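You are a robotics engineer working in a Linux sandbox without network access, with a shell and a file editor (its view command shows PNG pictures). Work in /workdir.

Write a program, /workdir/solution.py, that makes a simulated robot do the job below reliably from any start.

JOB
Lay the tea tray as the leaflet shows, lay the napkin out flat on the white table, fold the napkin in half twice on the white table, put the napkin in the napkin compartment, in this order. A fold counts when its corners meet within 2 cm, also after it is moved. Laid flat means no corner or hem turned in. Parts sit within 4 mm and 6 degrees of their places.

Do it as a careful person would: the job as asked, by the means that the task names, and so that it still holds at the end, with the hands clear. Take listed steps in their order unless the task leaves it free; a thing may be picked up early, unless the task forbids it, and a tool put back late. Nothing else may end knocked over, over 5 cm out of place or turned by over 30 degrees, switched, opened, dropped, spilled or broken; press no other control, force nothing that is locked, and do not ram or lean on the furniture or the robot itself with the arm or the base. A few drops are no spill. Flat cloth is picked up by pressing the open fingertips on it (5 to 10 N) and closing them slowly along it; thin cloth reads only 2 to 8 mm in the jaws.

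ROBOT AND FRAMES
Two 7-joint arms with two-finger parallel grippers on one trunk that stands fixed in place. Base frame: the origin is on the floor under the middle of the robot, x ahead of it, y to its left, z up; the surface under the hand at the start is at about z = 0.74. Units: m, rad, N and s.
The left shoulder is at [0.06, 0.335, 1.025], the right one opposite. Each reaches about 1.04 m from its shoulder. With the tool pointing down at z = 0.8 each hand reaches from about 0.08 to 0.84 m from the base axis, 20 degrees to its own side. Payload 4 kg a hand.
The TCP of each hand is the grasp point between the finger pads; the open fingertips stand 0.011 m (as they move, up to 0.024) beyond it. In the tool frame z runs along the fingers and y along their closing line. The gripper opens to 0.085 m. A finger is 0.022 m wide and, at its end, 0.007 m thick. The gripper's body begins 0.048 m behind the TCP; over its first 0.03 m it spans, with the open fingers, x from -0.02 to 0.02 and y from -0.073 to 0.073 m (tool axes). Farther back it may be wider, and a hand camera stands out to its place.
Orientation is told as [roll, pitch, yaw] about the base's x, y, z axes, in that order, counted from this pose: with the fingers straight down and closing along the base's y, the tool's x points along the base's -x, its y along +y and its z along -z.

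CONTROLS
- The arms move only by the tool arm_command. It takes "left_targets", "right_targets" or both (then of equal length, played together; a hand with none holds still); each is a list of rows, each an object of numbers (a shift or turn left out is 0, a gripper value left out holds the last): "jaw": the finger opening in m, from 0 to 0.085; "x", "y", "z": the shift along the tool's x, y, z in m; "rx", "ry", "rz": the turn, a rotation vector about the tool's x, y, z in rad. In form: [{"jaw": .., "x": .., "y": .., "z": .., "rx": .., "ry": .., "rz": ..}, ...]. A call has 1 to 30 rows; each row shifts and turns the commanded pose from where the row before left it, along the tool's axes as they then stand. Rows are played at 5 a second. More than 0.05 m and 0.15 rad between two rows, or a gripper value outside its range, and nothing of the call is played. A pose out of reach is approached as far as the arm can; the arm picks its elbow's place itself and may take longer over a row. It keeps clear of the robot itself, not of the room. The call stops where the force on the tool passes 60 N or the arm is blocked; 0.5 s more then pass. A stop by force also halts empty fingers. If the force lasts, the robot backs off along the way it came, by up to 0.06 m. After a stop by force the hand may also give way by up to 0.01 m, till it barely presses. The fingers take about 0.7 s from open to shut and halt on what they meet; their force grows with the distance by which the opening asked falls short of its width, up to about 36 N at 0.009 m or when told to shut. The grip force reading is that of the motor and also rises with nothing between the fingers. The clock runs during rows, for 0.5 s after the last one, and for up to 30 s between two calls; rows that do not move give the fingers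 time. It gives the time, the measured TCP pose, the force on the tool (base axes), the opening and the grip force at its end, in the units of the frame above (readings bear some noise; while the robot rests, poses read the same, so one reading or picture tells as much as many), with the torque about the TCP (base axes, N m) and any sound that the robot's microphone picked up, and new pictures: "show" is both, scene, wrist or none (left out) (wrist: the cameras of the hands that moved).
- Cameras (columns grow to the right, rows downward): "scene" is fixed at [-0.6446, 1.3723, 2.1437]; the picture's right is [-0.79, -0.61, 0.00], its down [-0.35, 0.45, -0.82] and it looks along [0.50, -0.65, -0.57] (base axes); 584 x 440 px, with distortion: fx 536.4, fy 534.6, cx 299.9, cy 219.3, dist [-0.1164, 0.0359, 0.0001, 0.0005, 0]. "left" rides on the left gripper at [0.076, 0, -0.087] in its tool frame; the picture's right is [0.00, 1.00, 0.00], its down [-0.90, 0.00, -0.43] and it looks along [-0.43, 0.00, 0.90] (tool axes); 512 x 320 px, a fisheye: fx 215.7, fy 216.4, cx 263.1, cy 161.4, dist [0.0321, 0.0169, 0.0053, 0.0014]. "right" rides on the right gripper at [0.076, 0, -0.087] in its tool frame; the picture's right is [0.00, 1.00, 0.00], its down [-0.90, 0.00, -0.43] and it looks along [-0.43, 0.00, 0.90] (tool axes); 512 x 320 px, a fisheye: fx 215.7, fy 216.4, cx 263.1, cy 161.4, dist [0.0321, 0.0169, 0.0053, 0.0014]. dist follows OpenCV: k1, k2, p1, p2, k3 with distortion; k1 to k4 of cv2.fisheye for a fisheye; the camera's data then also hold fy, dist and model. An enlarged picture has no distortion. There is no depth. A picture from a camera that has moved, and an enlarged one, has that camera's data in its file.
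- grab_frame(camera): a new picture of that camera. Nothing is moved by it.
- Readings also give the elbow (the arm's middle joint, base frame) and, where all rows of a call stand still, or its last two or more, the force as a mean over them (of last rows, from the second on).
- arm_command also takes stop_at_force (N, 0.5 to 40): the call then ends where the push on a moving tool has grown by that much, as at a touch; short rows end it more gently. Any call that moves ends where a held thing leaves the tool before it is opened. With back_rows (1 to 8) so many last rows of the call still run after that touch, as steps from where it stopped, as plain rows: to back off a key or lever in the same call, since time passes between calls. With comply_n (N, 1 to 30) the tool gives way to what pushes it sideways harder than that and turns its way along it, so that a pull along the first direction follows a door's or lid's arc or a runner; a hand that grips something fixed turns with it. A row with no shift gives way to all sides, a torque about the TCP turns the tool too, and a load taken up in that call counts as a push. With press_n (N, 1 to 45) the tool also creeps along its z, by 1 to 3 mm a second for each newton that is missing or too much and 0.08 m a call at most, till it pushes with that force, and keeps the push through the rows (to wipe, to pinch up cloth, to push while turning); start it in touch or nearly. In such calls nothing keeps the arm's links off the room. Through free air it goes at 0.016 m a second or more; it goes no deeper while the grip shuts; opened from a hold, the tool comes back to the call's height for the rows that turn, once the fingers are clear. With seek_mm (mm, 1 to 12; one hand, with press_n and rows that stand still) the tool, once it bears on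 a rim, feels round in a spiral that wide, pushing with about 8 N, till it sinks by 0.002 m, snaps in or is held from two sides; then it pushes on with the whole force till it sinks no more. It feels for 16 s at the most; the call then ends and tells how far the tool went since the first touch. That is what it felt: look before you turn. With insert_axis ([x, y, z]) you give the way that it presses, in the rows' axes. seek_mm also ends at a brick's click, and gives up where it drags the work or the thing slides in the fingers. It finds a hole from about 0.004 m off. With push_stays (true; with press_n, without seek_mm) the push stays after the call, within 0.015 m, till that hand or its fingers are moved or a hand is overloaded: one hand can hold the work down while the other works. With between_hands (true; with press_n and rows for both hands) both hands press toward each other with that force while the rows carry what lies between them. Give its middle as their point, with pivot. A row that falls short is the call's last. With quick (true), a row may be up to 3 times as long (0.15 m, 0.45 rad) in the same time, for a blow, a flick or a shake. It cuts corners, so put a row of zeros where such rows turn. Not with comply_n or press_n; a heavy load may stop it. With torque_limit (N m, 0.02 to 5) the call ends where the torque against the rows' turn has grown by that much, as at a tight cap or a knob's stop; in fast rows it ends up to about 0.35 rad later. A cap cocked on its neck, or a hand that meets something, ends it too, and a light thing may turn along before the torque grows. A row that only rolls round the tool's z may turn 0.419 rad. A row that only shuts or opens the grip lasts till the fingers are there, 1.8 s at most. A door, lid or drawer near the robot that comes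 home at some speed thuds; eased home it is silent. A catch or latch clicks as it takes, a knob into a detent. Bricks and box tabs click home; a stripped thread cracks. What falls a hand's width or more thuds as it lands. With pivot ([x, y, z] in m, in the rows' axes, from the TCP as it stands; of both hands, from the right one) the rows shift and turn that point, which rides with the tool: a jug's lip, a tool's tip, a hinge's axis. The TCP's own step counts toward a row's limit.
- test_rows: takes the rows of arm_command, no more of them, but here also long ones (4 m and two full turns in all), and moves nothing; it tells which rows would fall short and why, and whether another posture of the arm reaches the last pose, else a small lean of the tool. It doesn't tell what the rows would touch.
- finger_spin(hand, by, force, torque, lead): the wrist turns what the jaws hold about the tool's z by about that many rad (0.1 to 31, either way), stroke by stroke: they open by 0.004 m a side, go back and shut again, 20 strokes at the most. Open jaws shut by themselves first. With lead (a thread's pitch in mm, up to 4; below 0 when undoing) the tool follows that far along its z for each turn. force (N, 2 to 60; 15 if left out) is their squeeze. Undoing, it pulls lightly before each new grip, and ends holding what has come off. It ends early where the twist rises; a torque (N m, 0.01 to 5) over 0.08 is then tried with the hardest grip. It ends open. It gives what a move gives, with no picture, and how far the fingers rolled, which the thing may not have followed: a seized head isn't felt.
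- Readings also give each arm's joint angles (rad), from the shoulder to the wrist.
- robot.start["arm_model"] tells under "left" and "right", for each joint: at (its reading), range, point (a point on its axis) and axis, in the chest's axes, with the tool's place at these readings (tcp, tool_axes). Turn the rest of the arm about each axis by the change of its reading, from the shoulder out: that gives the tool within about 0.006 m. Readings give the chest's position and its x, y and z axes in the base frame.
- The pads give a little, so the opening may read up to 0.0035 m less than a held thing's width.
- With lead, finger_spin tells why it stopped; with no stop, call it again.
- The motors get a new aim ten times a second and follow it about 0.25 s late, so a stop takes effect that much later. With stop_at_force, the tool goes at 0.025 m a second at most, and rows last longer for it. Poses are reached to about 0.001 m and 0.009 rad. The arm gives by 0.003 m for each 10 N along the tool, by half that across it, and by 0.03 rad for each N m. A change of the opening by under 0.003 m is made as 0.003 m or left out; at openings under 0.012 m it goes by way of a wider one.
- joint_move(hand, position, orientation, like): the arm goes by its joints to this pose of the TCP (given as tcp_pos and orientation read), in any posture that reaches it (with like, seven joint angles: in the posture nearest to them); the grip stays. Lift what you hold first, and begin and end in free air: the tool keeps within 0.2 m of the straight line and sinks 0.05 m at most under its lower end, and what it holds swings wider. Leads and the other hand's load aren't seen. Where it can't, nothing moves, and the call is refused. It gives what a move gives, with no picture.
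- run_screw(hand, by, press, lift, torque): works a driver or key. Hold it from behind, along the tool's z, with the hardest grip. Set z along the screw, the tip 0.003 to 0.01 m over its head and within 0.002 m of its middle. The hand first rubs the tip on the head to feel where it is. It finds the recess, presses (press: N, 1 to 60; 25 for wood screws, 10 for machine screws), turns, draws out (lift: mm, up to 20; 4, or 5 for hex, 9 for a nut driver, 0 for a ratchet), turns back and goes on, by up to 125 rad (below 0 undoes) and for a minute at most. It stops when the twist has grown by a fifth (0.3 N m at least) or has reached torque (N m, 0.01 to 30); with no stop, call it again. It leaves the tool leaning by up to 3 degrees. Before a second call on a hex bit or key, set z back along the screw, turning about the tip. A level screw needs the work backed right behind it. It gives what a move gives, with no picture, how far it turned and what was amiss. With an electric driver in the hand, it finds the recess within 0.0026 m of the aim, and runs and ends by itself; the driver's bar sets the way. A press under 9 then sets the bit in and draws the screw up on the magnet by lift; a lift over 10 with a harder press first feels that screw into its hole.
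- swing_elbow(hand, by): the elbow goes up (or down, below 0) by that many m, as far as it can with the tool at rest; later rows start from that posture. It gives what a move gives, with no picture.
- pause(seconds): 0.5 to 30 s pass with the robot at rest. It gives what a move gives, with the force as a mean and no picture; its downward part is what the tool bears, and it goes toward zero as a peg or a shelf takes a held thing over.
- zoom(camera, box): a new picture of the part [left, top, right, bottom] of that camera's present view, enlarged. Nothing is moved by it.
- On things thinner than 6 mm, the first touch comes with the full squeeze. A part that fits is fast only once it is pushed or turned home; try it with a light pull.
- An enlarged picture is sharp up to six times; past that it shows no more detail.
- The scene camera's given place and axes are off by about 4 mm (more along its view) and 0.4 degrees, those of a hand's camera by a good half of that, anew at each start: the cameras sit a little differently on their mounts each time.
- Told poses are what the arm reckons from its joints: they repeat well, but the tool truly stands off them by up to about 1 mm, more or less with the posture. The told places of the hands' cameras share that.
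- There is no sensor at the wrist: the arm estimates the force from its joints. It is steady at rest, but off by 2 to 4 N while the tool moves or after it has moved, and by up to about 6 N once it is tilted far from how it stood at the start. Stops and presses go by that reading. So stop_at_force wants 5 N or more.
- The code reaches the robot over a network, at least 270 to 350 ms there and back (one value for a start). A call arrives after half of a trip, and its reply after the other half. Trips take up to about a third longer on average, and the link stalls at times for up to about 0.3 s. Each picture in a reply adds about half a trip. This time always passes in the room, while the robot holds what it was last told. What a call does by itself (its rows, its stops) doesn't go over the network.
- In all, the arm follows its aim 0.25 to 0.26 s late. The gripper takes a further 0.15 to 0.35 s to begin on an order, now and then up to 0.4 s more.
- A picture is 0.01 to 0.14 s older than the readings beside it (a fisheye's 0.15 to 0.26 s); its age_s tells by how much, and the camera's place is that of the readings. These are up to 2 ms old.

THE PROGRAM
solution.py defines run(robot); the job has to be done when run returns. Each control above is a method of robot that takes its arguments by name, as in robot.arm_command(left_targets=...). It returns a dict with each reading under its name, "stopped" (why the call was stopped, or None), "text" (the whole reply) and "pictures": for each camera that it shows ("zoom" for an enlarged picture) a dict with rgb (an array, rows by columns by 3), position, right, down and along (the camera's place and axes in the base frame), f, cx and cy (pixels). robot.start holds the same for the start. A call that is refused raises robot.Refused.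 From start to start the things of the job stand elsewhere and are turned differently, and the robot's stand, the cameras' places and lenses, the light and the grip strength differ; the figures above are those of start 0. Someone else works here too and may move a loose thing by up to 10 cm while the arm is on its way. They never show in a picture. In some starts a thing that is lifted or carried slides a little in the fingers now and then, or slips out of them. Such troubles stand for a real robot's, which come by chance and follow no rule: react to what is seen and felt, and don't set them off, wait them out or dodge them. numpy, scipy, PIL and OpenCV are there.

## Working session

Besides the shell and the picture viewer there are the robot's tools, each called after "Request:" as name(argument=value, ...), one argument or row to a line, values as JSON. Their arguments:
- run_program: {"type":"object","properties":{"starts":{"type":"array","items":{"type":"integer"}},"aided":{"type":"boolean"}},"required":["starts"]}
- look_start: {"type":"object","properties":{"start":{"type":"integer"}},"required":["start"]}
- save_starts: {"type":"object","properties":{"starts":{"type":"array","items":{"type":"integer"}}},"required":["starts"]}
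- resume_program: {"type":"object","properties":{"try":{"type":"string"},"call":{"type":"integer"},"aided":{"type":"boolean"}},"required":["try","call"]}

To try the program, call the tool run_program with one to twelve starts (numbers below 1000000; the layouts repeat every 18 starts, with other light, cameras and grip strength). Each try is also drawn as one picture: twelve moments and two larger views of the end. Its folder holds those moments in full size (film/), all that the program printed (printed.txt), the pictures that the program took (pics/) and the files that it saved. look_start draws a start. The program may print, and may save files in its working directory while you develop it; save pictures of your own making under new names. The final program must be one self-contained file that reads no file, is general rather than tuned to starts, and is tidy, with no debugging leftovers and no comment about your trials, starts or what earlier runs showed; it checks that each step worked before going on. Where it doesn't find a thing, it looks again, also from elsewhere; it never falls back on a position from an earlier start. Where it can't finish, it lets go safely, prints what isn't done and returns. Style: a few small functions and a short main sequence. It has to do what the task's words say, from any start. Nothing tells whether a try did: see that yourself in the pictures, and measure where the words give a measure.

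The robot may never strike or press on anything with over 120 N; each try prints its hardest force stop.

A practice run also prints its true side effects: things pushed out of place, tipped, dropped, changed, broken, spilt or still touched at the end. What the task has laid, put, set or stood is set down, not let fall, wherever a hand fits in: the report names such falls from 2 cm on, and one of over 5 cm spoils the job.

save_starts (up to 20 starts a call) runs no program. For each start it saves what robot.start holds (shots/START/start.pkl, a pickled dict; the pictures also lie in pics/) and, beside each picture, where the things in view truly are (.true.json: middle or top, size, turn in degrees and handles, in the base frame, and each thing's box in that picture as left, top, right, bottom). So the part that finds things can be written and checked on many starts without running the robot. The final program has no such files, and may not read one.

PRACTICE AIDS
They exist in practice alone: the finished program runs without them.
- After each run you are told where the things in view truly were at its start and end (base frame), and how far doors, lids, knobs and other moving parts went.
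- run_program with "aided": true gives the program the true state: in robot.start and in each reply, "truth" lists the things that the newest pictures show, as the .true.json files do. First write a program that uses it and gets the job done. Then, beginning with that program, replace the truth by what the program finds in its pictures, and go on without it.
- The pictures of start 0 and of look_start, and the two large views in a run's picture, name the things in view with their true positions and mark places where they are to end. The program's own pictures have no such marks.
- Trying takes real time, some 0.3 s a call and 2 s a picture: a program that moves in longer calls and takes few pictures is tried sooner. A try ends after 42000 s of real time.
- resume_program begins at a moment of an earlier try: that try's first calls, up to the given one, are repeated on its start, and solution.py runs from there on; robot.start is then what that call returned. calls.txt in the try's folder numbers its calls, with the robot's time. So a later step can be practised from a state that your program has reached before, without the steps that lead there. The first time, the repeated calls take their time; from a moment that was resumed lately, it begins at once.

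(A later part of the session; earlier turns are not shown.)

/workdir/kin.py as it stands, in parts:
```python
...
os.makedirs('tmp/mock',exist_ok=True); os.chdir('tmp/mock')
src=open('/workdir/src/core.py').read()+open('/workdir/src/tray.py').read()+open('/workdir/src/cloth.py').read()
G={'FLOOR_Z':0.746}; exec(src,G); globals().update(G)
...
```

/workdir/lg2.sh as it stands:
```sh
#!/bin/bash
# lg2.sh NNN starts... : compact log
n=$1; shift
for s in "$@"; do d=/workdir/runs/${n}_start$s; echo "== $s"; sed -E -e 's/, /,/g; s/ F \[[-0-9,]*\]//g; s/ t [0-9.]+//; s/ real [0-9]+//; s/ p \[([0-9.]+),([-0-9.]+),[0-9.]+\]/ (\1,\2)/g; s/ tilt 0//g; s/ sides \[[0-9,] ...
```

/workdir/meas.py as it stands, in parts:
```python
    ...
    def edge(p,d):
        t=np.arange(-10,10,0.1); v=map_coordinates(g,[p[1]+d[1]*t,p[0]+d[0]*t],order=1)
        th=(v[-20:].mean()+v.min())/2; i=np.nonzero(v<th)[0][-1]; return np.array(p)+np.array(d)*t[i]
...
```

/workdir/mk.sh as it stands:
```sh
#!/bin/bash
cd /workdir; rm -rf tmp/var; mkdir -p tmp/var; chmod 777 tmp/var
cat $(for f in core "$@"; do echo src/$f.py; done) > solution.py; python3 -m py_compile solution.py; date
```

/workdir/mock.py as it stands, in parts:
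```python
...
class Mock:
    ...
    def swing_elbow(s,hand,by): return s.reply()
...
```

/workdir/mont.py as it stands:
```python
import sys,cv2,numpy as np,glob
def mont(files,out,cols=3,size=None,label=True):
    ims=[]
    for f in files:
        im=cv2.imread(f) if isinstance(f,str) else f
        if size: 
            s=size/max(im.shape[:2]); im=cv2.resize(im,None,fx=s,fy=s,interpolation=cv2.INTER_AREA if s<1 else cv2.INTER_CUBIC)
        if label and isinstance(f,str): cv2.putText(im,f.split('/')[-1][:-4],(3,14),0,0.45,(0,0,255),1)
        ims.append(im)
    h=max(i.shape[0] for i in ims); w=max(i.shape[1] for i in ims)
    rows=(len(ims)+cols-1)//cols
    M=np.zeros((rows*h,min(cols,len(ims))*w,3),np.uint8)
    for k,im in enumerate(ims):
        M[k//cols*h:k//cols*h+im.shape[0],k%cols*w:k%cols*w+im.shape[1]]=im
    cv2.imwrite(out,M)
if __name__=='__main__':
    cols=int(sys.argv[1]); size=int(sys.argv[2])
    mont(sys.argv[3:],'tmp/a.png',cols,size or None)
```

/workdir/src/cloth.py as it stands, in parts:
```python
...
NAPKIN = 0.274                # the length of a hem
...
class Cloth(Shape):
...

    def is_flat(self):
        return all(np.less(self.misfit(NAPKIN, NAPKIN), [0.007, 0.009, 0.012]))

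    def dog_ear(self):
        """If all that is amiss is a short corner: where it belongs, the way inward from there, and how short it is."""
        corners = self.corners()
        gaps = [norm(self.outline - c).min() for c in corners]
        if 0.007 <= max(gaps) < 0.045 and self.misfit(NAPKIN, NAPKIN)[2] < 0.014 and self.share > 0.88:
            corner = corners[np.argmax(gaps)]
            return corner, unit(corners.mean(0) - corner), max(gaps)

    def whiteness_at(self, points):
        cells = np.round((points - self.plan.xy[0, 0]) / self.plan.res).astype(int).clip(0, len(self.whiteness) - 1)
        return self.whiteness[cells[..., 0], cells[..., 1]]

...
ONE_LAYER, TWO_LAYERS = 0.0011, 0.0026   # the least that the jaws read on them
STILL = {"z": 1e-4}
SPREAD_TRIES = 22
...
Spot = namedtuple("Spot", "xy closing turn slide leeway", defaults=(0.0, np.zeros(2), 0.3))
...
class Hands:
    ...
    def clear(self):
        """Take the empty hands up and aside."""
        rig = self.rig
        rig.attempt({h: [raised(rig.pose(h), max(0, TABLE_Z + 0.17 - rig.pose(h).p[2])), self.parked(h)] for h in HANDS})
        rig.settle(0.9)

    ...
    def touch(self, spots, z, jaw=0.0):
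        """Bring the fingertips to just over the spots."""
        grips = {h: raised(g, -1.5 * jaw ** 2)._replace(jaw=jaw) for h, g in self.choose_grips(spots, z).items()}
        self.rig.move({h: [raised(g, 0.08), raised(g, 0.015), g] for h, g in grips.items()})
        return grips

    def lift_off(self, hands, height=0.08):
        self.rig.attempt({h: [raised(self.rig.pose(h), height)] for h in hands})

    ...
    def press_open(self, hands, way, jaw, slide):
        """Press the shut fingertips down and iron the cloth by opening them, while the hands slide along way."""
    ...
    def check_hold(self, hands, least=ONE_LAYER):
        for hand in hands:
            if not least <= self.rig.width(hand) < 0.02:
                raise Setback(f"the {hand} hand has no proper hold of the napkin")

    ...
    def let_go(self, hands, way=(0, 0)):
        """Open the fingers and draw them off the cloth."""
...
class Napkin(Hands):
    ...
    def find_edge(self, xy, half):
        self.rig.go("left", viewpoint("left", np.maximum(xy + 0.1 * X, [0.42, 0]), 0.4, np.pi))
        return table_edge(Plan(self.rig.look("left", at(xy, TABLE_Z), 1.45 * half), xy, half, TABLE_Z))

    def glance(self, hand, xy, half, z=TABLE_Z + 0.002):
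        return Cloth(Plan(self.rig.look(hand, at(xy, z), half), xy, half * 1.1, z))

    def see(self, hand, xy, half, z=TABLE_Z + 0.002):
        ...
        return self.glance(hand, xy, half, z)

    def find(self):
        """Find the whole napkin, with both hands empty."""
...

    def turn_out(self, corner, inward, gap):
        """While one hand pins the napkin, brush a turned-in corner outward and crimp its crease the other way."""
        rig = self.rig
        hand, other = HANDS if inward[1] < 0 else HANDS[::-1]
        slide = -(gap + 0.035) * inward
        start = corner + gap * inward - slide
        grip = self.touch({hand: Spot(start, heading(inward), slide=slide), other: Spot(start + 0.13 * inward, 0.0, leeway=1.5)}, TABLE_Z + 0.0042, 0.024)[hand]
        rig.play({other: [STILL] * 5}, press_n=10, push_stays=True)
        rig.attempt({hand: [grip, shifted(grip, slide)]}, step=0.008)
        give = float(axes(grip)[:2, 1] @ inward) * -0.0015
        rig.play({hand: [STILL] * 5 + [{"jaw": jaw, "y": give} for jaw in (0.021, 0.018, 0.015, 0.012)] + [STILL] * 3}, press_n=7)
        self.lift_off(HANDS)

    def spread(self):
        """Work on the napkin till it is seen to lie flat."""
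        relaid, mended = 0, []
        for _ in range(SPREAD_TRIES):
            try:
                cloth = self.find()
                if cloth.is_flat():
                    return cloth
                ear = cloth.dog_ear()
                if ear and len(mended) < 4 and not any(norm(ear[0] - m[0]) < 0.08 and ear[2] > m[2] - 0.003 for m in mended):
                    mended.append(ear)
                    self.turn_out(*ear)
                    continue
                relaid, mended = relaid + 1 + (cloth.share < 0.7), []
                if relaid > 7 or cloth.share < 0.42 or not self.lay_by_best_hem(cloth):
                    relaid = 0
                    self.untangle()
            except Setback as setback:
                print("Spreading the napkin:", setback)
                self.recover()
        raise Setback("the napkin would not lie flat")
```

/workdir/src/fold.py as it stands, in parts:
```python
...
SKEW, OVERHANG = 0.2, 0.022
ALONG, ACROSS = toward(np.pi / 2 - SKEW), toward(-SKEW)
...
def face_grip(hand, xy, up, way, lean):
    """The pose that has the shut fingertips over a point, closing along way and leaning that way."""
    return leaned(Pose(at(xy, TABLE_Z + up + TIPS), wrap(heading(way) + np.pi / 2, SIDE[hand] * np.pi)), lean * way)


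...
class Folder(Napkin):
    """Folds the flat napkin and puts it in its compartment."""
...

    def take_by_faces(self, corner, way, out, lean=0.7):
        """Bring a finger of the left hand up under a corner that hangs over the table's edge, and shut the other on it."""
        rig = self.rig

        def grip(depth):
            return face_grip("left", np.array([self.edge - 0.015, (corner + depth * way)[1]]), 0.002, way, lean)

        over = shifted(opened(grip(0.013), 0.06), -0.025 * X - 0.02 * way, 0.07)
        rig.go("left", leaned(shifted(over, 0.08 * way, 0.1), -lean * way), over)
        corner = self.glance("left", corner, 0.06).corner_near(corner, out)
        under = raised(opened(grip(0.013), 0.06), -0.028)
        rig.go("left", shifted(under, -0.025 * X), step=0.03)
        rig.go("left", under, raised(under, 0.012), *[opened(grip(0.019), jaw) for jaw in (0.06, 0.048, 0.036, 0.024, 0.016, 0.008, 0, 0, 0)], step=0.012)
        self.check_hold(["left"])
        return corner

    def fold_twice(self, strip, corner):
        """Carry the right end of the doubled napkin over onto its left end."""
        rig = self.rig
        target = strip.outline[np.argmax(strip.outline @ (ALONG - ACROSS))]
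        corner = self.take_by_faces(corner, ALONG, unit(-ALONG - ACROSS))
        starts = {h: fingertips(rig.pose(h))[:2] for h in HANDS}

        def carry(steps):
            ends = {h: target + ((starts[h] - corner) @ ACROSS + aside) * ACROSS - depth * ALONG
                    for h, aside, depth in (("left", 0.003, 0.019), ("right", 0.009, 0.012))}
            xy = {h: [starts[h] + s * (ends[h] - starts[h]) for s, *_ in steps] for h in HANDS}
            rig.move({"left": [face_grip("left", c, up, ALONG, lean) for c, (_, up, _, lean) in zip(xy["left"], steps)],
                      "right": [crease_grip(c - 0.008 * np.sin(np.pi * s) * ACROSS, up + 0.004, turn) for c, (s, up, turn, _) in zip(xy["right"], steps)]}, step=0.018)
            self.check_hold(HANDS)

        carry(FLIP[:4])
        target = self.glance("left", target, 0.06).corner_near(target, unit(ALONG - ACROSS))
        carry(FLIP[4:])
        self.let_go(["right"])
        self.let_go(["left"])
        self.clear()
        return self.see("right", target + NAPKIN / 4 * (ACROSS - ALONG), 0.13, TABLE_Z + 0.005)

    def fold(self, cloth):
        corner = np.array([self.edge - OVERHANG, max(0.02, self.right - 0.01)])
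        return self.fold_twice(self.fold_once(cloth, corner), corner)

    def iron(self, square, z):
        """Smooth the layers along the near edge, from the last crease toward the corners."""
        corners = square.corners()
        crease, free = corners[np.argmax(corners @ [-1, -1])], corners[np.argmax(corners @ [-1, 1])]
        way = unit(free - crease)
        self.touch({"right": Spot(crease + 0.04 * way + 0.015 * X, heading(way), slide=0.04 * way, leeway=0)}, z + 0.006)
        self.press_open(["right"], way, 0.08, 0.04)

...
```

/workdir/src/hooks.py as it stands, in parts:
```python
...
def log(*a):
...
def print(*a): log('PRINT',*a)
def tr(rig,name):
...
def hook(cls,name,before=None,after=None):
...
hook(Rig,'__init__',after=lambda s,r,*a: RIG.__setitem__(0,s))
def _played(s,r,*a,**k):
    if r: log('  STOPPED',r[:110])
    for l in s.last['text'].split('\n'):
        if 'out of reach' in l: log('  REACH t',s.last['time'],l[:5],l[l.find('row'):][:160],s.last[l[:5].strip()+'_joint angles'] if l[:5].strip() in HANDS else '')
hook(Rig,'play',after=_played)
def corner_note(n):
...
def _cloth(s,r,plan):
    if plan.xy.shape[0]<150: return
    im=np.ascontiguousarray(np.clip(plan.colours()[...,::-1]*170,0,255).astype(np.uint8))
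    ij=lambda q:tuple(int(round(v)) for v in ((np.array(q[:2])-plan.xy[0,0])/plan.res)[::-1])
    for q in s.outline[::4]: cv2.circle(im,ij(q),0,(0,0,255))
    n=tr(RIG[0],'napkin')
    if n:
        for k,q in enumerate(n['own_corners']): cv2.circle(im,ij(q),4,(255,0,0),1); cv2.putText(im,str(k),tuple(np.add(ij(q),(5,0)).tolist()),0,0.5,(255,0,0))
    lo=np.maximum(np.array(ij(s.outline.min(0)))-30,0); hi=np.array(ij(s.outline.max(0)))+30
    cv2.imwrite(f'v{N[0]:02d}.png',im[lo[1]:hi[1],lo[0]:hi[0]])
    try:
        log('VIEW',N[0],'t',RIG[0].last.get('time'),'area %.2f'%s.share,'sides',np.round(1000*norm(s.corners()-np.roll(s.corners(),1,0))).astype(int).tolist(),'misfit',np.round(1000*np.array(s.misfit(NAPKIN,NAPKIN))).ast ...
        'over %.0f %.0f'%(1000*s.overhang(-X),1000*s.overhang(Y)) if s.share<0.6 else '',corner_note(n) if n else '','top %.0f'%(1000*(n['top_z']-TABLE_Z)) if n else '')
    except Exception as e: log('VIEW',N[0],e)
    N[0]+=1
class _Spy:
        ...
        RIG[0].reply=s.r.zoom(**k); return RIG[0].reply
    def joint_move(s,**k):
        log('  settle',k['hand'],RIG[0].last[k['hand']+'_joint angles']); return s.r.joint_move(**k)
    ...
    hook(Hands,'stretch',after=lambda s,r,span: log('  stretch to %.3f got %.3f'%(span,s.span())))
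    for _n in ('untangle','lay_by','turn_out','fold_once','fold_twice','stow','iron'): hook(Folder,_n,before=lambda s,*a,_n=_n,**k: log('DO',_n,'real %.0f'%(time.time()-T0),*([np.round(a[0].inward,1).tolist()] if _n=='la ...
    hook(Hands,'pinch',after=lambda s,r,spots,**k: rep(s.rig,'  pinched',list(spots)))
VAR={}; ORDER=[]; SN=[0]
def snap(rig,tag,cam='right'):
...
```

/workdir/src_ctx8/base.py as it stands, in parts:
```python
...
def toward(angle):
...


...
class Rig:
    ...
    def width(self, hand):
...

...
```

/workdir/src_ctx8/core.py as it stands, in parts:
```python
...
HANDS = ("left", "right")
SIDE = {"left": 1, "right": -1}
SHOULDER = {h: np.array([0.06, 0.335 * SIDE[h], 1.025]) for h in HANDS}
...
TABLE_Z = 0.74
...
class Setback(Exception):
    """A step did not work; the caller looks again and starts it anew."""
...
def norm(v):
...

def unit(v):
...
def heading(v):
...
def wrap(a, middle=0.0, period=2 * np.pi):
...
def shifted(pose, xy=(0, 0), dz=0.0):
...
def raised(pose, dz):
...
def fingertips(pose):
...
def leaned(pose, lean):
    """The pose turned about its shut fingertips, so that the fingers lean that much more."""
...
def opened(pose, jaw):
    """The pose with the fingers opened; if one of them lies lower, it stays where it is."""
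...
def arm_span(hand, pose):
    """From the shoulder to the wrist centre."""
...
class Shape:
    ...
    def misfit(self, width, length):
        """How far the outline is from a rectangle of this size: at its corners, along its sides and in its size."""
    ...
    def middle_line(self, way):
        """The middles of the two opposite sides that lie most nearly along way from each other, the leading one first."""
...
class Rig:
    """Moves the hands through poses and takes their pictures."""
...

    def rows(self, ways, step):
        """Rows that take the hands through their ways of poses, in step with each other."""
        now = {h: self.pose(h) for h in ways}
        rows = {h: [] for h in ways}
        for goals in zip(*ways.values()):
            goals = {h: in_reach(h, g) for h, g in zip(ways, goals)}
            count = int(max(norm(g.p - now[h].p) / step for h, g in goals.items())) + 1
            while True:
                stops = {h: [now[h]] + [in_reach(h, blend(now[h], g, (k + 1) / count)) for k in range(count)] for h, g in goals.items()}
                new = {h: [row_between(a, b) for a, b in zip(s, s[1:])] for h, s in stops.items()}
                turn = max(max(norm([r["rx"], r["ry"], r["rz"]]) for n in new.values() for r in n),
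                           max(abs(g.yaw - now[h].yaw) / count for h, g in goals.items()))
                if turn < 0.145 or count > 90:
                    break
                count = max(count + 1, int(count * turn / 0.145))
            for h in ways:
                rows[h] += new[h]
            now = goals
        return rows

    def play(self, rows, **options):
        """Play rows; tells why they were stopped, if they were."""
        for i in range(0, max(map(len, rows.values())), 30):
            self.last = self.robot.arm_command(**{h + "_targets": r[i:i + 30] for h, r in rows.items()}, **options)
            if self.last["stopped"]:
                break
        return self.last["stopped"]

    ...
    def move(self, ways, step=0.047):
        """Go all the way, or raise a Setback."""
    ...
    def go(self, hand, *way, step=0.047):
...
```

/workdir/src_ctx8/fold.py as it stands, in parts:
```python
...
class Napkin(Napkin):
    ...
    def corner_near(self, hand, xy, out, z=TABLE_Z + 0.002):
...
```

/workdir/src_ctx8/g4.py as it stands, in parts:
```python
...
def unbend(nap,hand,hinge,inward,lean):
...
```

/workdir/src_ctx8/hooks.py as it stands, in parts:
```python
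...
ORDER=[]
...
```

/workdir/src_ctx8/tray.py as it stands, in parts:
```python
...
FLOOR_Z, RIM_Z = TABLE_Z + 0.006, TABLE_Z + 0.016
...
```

View /workdir/tmp/a.png

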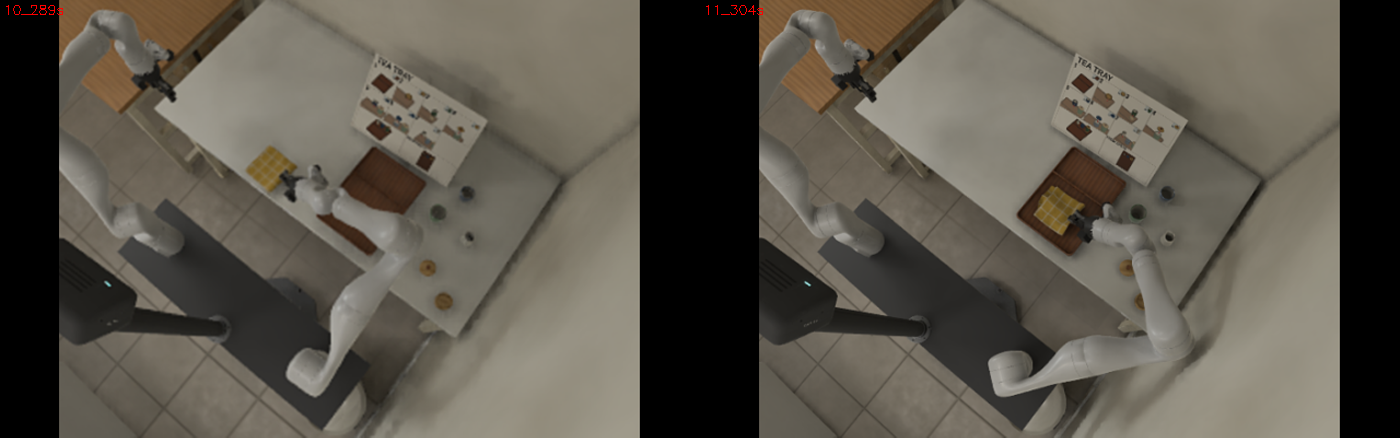

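```bash
cd /workdir
python3 - <<'EOF'
s=open('src/core.py').read()
s=s.replace('''        for i in range(0, max(map(len, rows.values())), 30):
            self.last''','''        for i in range(0, max(map(len, rows.values())), 30):
            if "right" in rows:
                self.tuck_elbow()
            self.last''')
s=s.replace('''    def rows(self, ways, step):
''','''    def tuck_elbow(self):
        """Bring the right elbow up if it has swung out toward the wall."""
        elbow = self.last["right_elbow"] - SHOULDER["right"]
        outward = unit(np.cross(arm_span("right", self.pose("right")), [0, 0, 1]))
        if elbow[1] < -0.05 and elbow @ outward > 0.07:
            try:
                self.last = self.robot.swing_elbow(hand="right", by=0.15)
            except self.robot.Refused as refusal:
                print("Raising the elbow:", refusal)

    def rows(self, ways, step):
''')
open('src/core.py','w').write(s)
s=open('src/fold.py').read()
s=s.replace("wrap(heading(way) + np.pi / 2, SIDE[hand] * np.pi))","wrap(heading(way) + np.pi / 2, SIDE[hand] * np.pi, np.pi))")
s=s.replace("max(0.02, self.right - 0.01)])","max(0.02, self.right - 0.01, 0.31 - 0.8 * self.edge)])")
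a=s.index("    def iron(self, square, z):")
s=s[:a]+'''    def slide_to_edge(self, square):
        """Press the folded napkin with the open fingers and slide it till its hems hang over the table's edge."""
        left, right = square.middle_line(Y)
        along = unit(left - right)
        corner = square.corner_near(square.outline[np.argmax(square.outline @ (Y - X))], unit(along + [-along[1], along[0]]))
        start = corner - 0.058 * along + 0.042 * np.array([along[1], -along[0]])
        end = np.array([self.edge - OVERHANG + 0.042, start[1]])
        turn = wrap(np.pi / 2 - heading(along))
        self.touch({"left": Spot(start, heading(along), turn, end - start, 0)}, TABLE_Z + 0.009, 0.075)
        pose = self.rig.pose("left")
        slide = self.rig.rows({"left": [shifted(pose, end - start)._replace(yaw=pose.yaw + turn)]}, 0.006)
        self.rig.play({"left": [STILL] * 6 + slide["left"] + [STILL]}, press_n=7)
        self.lift_off(["left"])
        return self.see("left", end + 0.026 * X - 0.01 * Y, 0.13, TABLE_Z + 0.005)

    def scoop(self, square, lean=0.8):
        """Slide a finger of the right hand under the last crease and shut the other on it."""
        crease, hem = square.middle_line(-Y)
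        inward = unit(hem - crease)
        before, under = (face_grip("right", crease + depth * inward, 0.0055, inward, lean) for depth in (-0.022, 0.012))
        before = opened(before, 0.03)
        self.rig.go("right", leaned(shifted(before, 0.03 * inward, 0.1), -0.4 * inward), raised(before, 0.04), raised(before, 0.01), before)
        self.rig.go("right", *[opened(under, jaw) for jaw in (0.03, 0.024, 0.018, 0.012, 0.006, 0, 0)], step=0.007)
        self.check_hold(["right"])

    def stow(self, square):
        """The right hand leads the napkin over the tray's rim by its last crease, while the left one keeps its four corners together."""
        rig = self.rig
        square = self.slide_to_edge(square)
        self.take_by_faces(square.outline[np.argmax(square.outline @ (Y - X))], -Y, unit(Y - X))
        self.scoop(square)
        starts = {h: fingertips(rig.pose(h))[:2] for h in HANDS}
        shift = self.compartment - square.centre
        for back, up, lean in ((-shift[1] - 0.005, 0.02, 0.7), (0.24, 0.03, 0.5), (0.12, 0.03, 0.4), (0.02, 0.028, 0.4), (0, 0.012, 0.4)):
            offset = shift + back * Y - shift[0] * X * (up == 0.02)
            rig.move({h: [face_grip(h, starts[h] + offset, up, -SIDE[h] * Y, 0.7 if h == "left" else lean)] for h in HANDS}, step=0.018)
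            self.check_hold(HANDS)
        self.let_go(["right"], -Y)
        self.let_go(["left"])
        self.clear()
        return self.see("right", self.compartment, 0.13, FLOOR_Z + 0.005)
'''
open('src/fold.py','w').write(s)
s=open('src/hooks.py').read()
s=s.replace("'stow','iron')","'stow')")
s=s.replace("""    def joint_move(s,**k):""","""    def swing_elbow(s,**k):
        e=RIG[0].last['right_elbow']; r=s.r.swing_elbow(**k); log('  swing',np.round(e,2).tolist(),'->',np.round(r['right_elbow'],2).tolist()); return r
    def joint_move(s,**k):""")
s=s.replace("""def _played(s,r,*a,**k):
""","""WALL=[]
def _played(s,r,*a,**k):
    if not WALL: t=tr(s,'white table'); WALL.append(t['top'][1]-0.69 if t else -9)
    if s.last['right_elbow'][1]-WALL[0]<0.13: log('  ELBOW gap %.3f'%(s.last['right_elbow'][1]-WALL[0]),'t',s.last['time'])
""")
s+="""    hook(Hands,'let_go',before=lambda s,hands,*a: ORDER and snap(s.rig,'let_'+hands[0],hands[0]))
"""
open('src/hooks.py','w').write(s)
EOF
./mk.sh tray cloth fold hooks g5
```

```text
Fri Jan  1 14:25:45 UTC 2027
```

Request:
resume_program(
  try="039_start3",
  call=74,
  aided=true,
)

```text
start 3: the program ran to its end; ended at 283 s after 32 calls; force stops 0; side effects: none; picture: runs/061_start3/film.png
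truly, at the start (base frame, m): coaster middle [0.467, -0.528, 0.748], turned -74.0 degrees; teacup middle [0.689, -0.342, 0.773], turned -92.0 degrees; teacup cover middle [0.527, -0.423, 0.753], turned 123.0 degrees; sugar pot middle [0.817, -0.382, 0.761], turned -69.0 degrees; sugar pot lid middle [0.581, -0.314, 0.753], turned 122.0 degrees; creamer middle [0.686, -0.474, 0.766], turned -137.0 degrees; napkin middle [0.533, 0.193, 0.757], its own corners [[0.596, 0.203, 0.741], [0.561, 0.266, 0.755], [0.448, 0.284, 0.744], [0.58, 0.165, 0.741]], 22% lying open; white table top [0.745, 0.07, 0.74], turned 90.0 degrees; napkin compartment top [0.545, -0.13, 0.746], turned -90.0 degrees; tea tray middle [0.605, -0.13, 0.749], turned -90.0 degrees
truly, at the end (base frame, m): coaster middle [0.467, -0.528, 0.748], turned -74.0 degrees; teacup middle [0.689, -0.342, 0.773], turned -92.0 degrees; teacup cover middle [0.527, -0.423, 0.753], turned 123.0 degrees; sugar pot middle [0.817, -0.382, 0.761], turned -69.0 degrees; sugar pot lid middle [0.581, -0.314, 0.753], turned 122.0 degrees; creamer middle [0.686, -0.474, 0.766], turned -137.0 degrees; napkin middle [0.471, 0.231, 0.744], its own corners [[0.414, 0.304, 0.746], [0.413, 0.295, 0.741], [0.416, 0.302, 0.743], [0.414, 0.303, 0.745]], 26% lying open; white table top [0.745, 0.07, 0.74], turned 90.0 degrees; napkin compartment top [0.545, -0.13, 0.746], turned -90.0 degrees; tea tray middle [0.605, -0.13, 0.749], turned -90.0 degrees
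```

```bash
cd /workdir; W=220 ./lg2.sh 061 3; cat runs/061_start3/printed.txt | tail -5
```

```text
== 3
edge err 1.0
edge err -0.0
V0 area 0.98 misfit [4,5] hems [275,268,263,274] z [4,10,1,1] top 11
ORDER ABCD [0,3,2,1] z [4,1,1,10]
DO fold_once
  pinched | l jaw 2.0 (0.578,0.302) yaw 90 | r jaw 2.0 (0.577,0.062) yaw -90
V1 area 0.50 misfit [6,15] over 1 143 PAIRS [[1,3,4],[5,7,0]] top 17
DO fold_twice
   snap faces jaw 2.0 PAIRS [[1,2,-1],[4,6,0]]
   snap let_right jaw 2.0 SPREAD 32 x [1,2,0,-3] y [-1,-3,6,-2] z [33,29,2,1]
   snap let_left jaw 2.0 SPREAD 33 x [1,1,0,-3] y [-2,-3,6,-1] z [33,30,1,1]
V2 area 0.25 misfit [3,3] over 3 2 SPREAD 10 x [0,0,2,-1] y [3,2,1,-6] z [6,5,3,1] top 18
DO stow
  REACH left  row 7 (row 7: the arm would meet the other arm; short by 0.028 m and 0.0 rad) [-0.337,0.469,-0.529,1.955,0.314,0.799,-0.295]
SETBACK the left hand did not get to its place
```

```bash
cd /workdir && sed -i 's/return self.see("right", target + NAPKIN/return self.see("left", target + NAPKIN/' src/fold.py && ./mk.sh tray cloth fold hooks g5
```

```text
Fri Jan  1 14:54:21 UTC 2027
```

Request:
resume_program(
  try="039_start3",
  call=74,
  aided=true,
)

```text
start 3: the program ran to its end; ended at 337 s after 57 calls; force stops 0; side effects: none; picture: runs/062_start3/film.png
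truly, at the start (base frame, m): coaster middle [0.467, -0.528, 0.748], turned -74.0 degrees; teacup middle [0.689, -0.342, 0.773], turned -92.0 degrees; teacup cover middle [0.527, -0.423, 0.753], turned 123.0 degrees; sugar pot middle [0.817, -0.382, 0.761], turned -69.0 degrees; sugar pot lid middle [0.581, -0.314, 0.753], turned 122.0 degrees; creamer middle [0.686, -0.474, 0.766], turned -137.0 degrees; napkin middle [0.533, 0.193, 0.757], its own corners [[0.596, 0.203, 0.741], [0.561, 0.266, 0.755], [0.448, 0.284, 0.744], [0.58, 0.165, 0.741]], 22% lying open; white table top [0.745, 0.07, 0.74], turned 90.0 degrees; napkin compartment top [0.545, -0.13, 0.746], turned -90.0 degrees; tea tray middle [0.605, -0.13, 0.749], turned -90.0 degrees
truly, at the end (base frame, m): coaster middle [0.467, -0.528, 0.748], turned -74.0 degrees; teacup middle [0.689, -0.342, 0.773], turned -92.0 degrees; teacup cover middle [0.527, -0.423, 0.753], turned 123.0 degrees; sugar pot middle [0.817, -0.382, 0.761], turned -69.0 degrees; sugar pot lid middle [0.581, -0.314, 0.753], turned 122.0 degrees; creamer middle [0.686, -0.474, 0.766], turned -137.0 degrees; napkin middle [0.535, -0.125, 0.752], its own corners [[0.472, -0.065, 0.773], [0.486, -0.086, 0.756], [0.476, -0.064, 0.769], [0.473, -0.066, 0.771]], 24% lying open; white table top [0.745, 0.07, 0.74], turned 90.0 degrees; napkin compartment top [0.545, -0.13, 0.746], turned -90.0 degrees; tea tray middle [0.605, -0.13, 0.749], turned -90.0 degrees; leaflet middle [0.894, -0.096, 0.873], turned -88.0 degrees
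```

```bash
cd /workdir && d=$(ls -d runs/*_start3 | tail -1); echo $d; W=220 ./lg2.sh $(basename $d | cut -c1-3) 3 | tail -n +5; tail -5 $d/printed.txt; python3 mont.py 4 400 $(ls $d/s*.png | tail -4) $(ls $d/v*.png | tail -3)
```

```text
runs/062_start3
ORDER ABCD [0,3,2,1] z [4,1,1,10]
DO fold_once
  pinched | l jaw 2.0 (0.577,0.303) yaw 90 | r jaw 2.0 (0.578,0.062) yaw -90
V1 area 0.50 misfit [11,16] over 1 146 PAIRS [[2,7,4],[13,10,0]] top 17
DO fold_twice
   snap faces jaw 2.0 PAIRS [[0,4,-4],[8,8,1]]
   snap let_right jaw 2.0 SPREAD 31 x [2,0,3,-4] y [-1,-4,7,-3] z [30,23,3,0]
   snap let_left jaw 2.0 SPREAD 30 x [2,0,3,-4] y [0,-4,7,-2] z [30,23,3,1]
V2 area 0.25 misfit [6,3] over 4 2 SPREAD 11 x [-1,-1,4,-3] y [3,1,3,-6] z [5,3,2,1] top 24
DO stow
V3 area 0.24 misfit [5,4] over -3 4 SPREAD 19 x [-4,-3,-1,7] y [2,1,3,-6] z [-6,-8,-6,-19] top 26
   snap faces jaw 2.7 SPREAD 32 x [-5,-5,0,10] y [5,4,4,-13] z [19,16,17,-3]
   snap scoop jaw 11.3 SPREAD 32 x [-5,-5,0,10] y [5,4,4,-12] z [19,16,17,-3]
  swing [0.37,-0.44,1.29] -> [0.36,-0.37,1.32]
   snap let_right jaw 11.3 SPREAD 31 x [-5,-5,0,10] y [5,3,4,-11] z [29,26,26,7]
   snap let_left jaw 2.7 SPREAD 31 x [-5,-5,0,10] y [4,3,4,-12] z [29,26,26,7]
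V4 area 0.24 misfit [7,5] over 0 4 SPREAD 30 x [-5,-4,-1,9] y [5,4,6,-16] z [33,31,29,16] top 33
DONE
```

View /workdir/tmp/a.png

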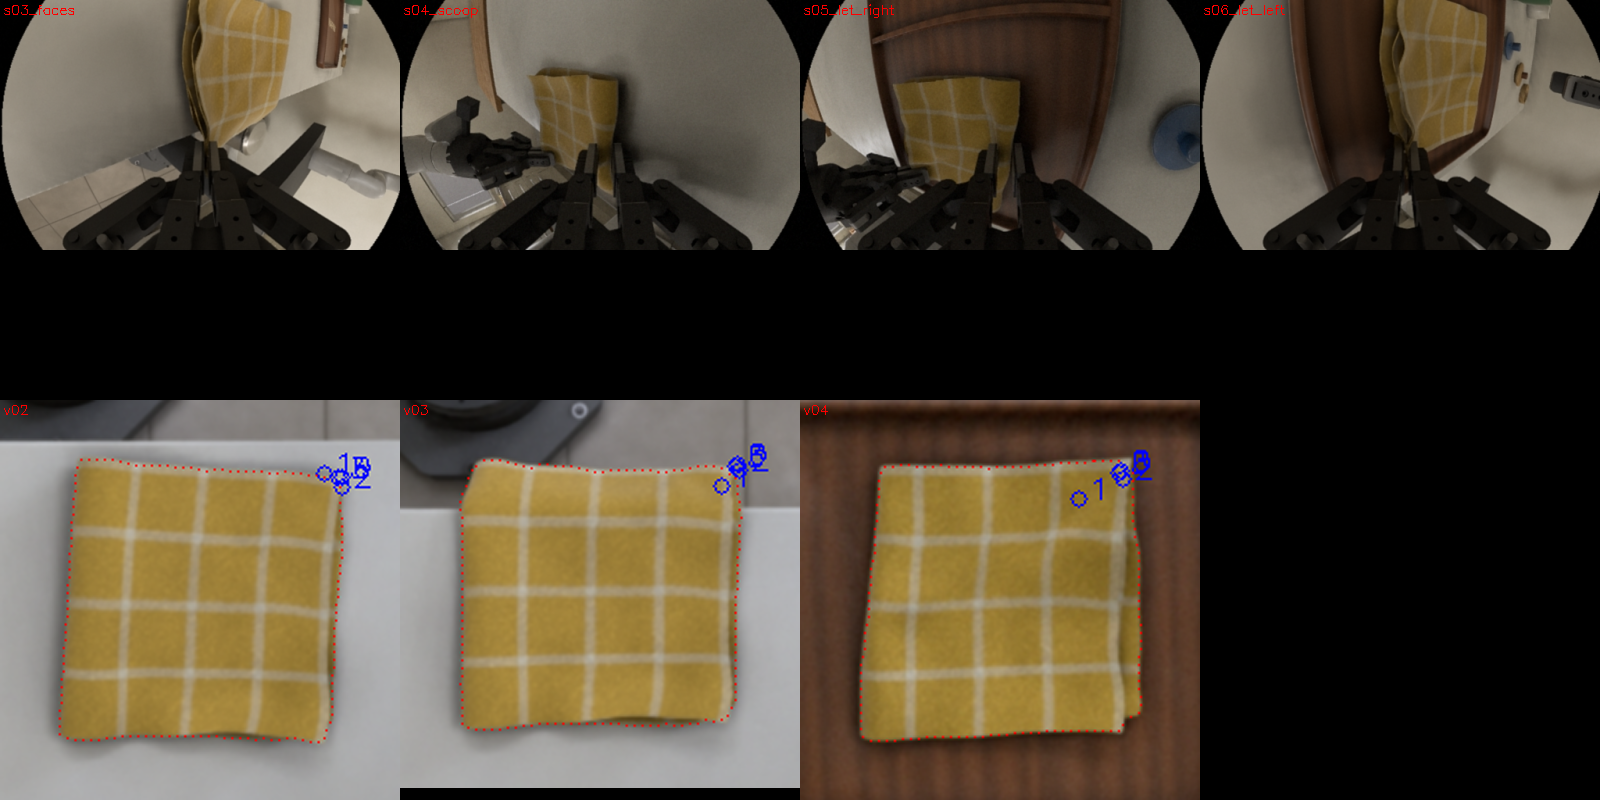

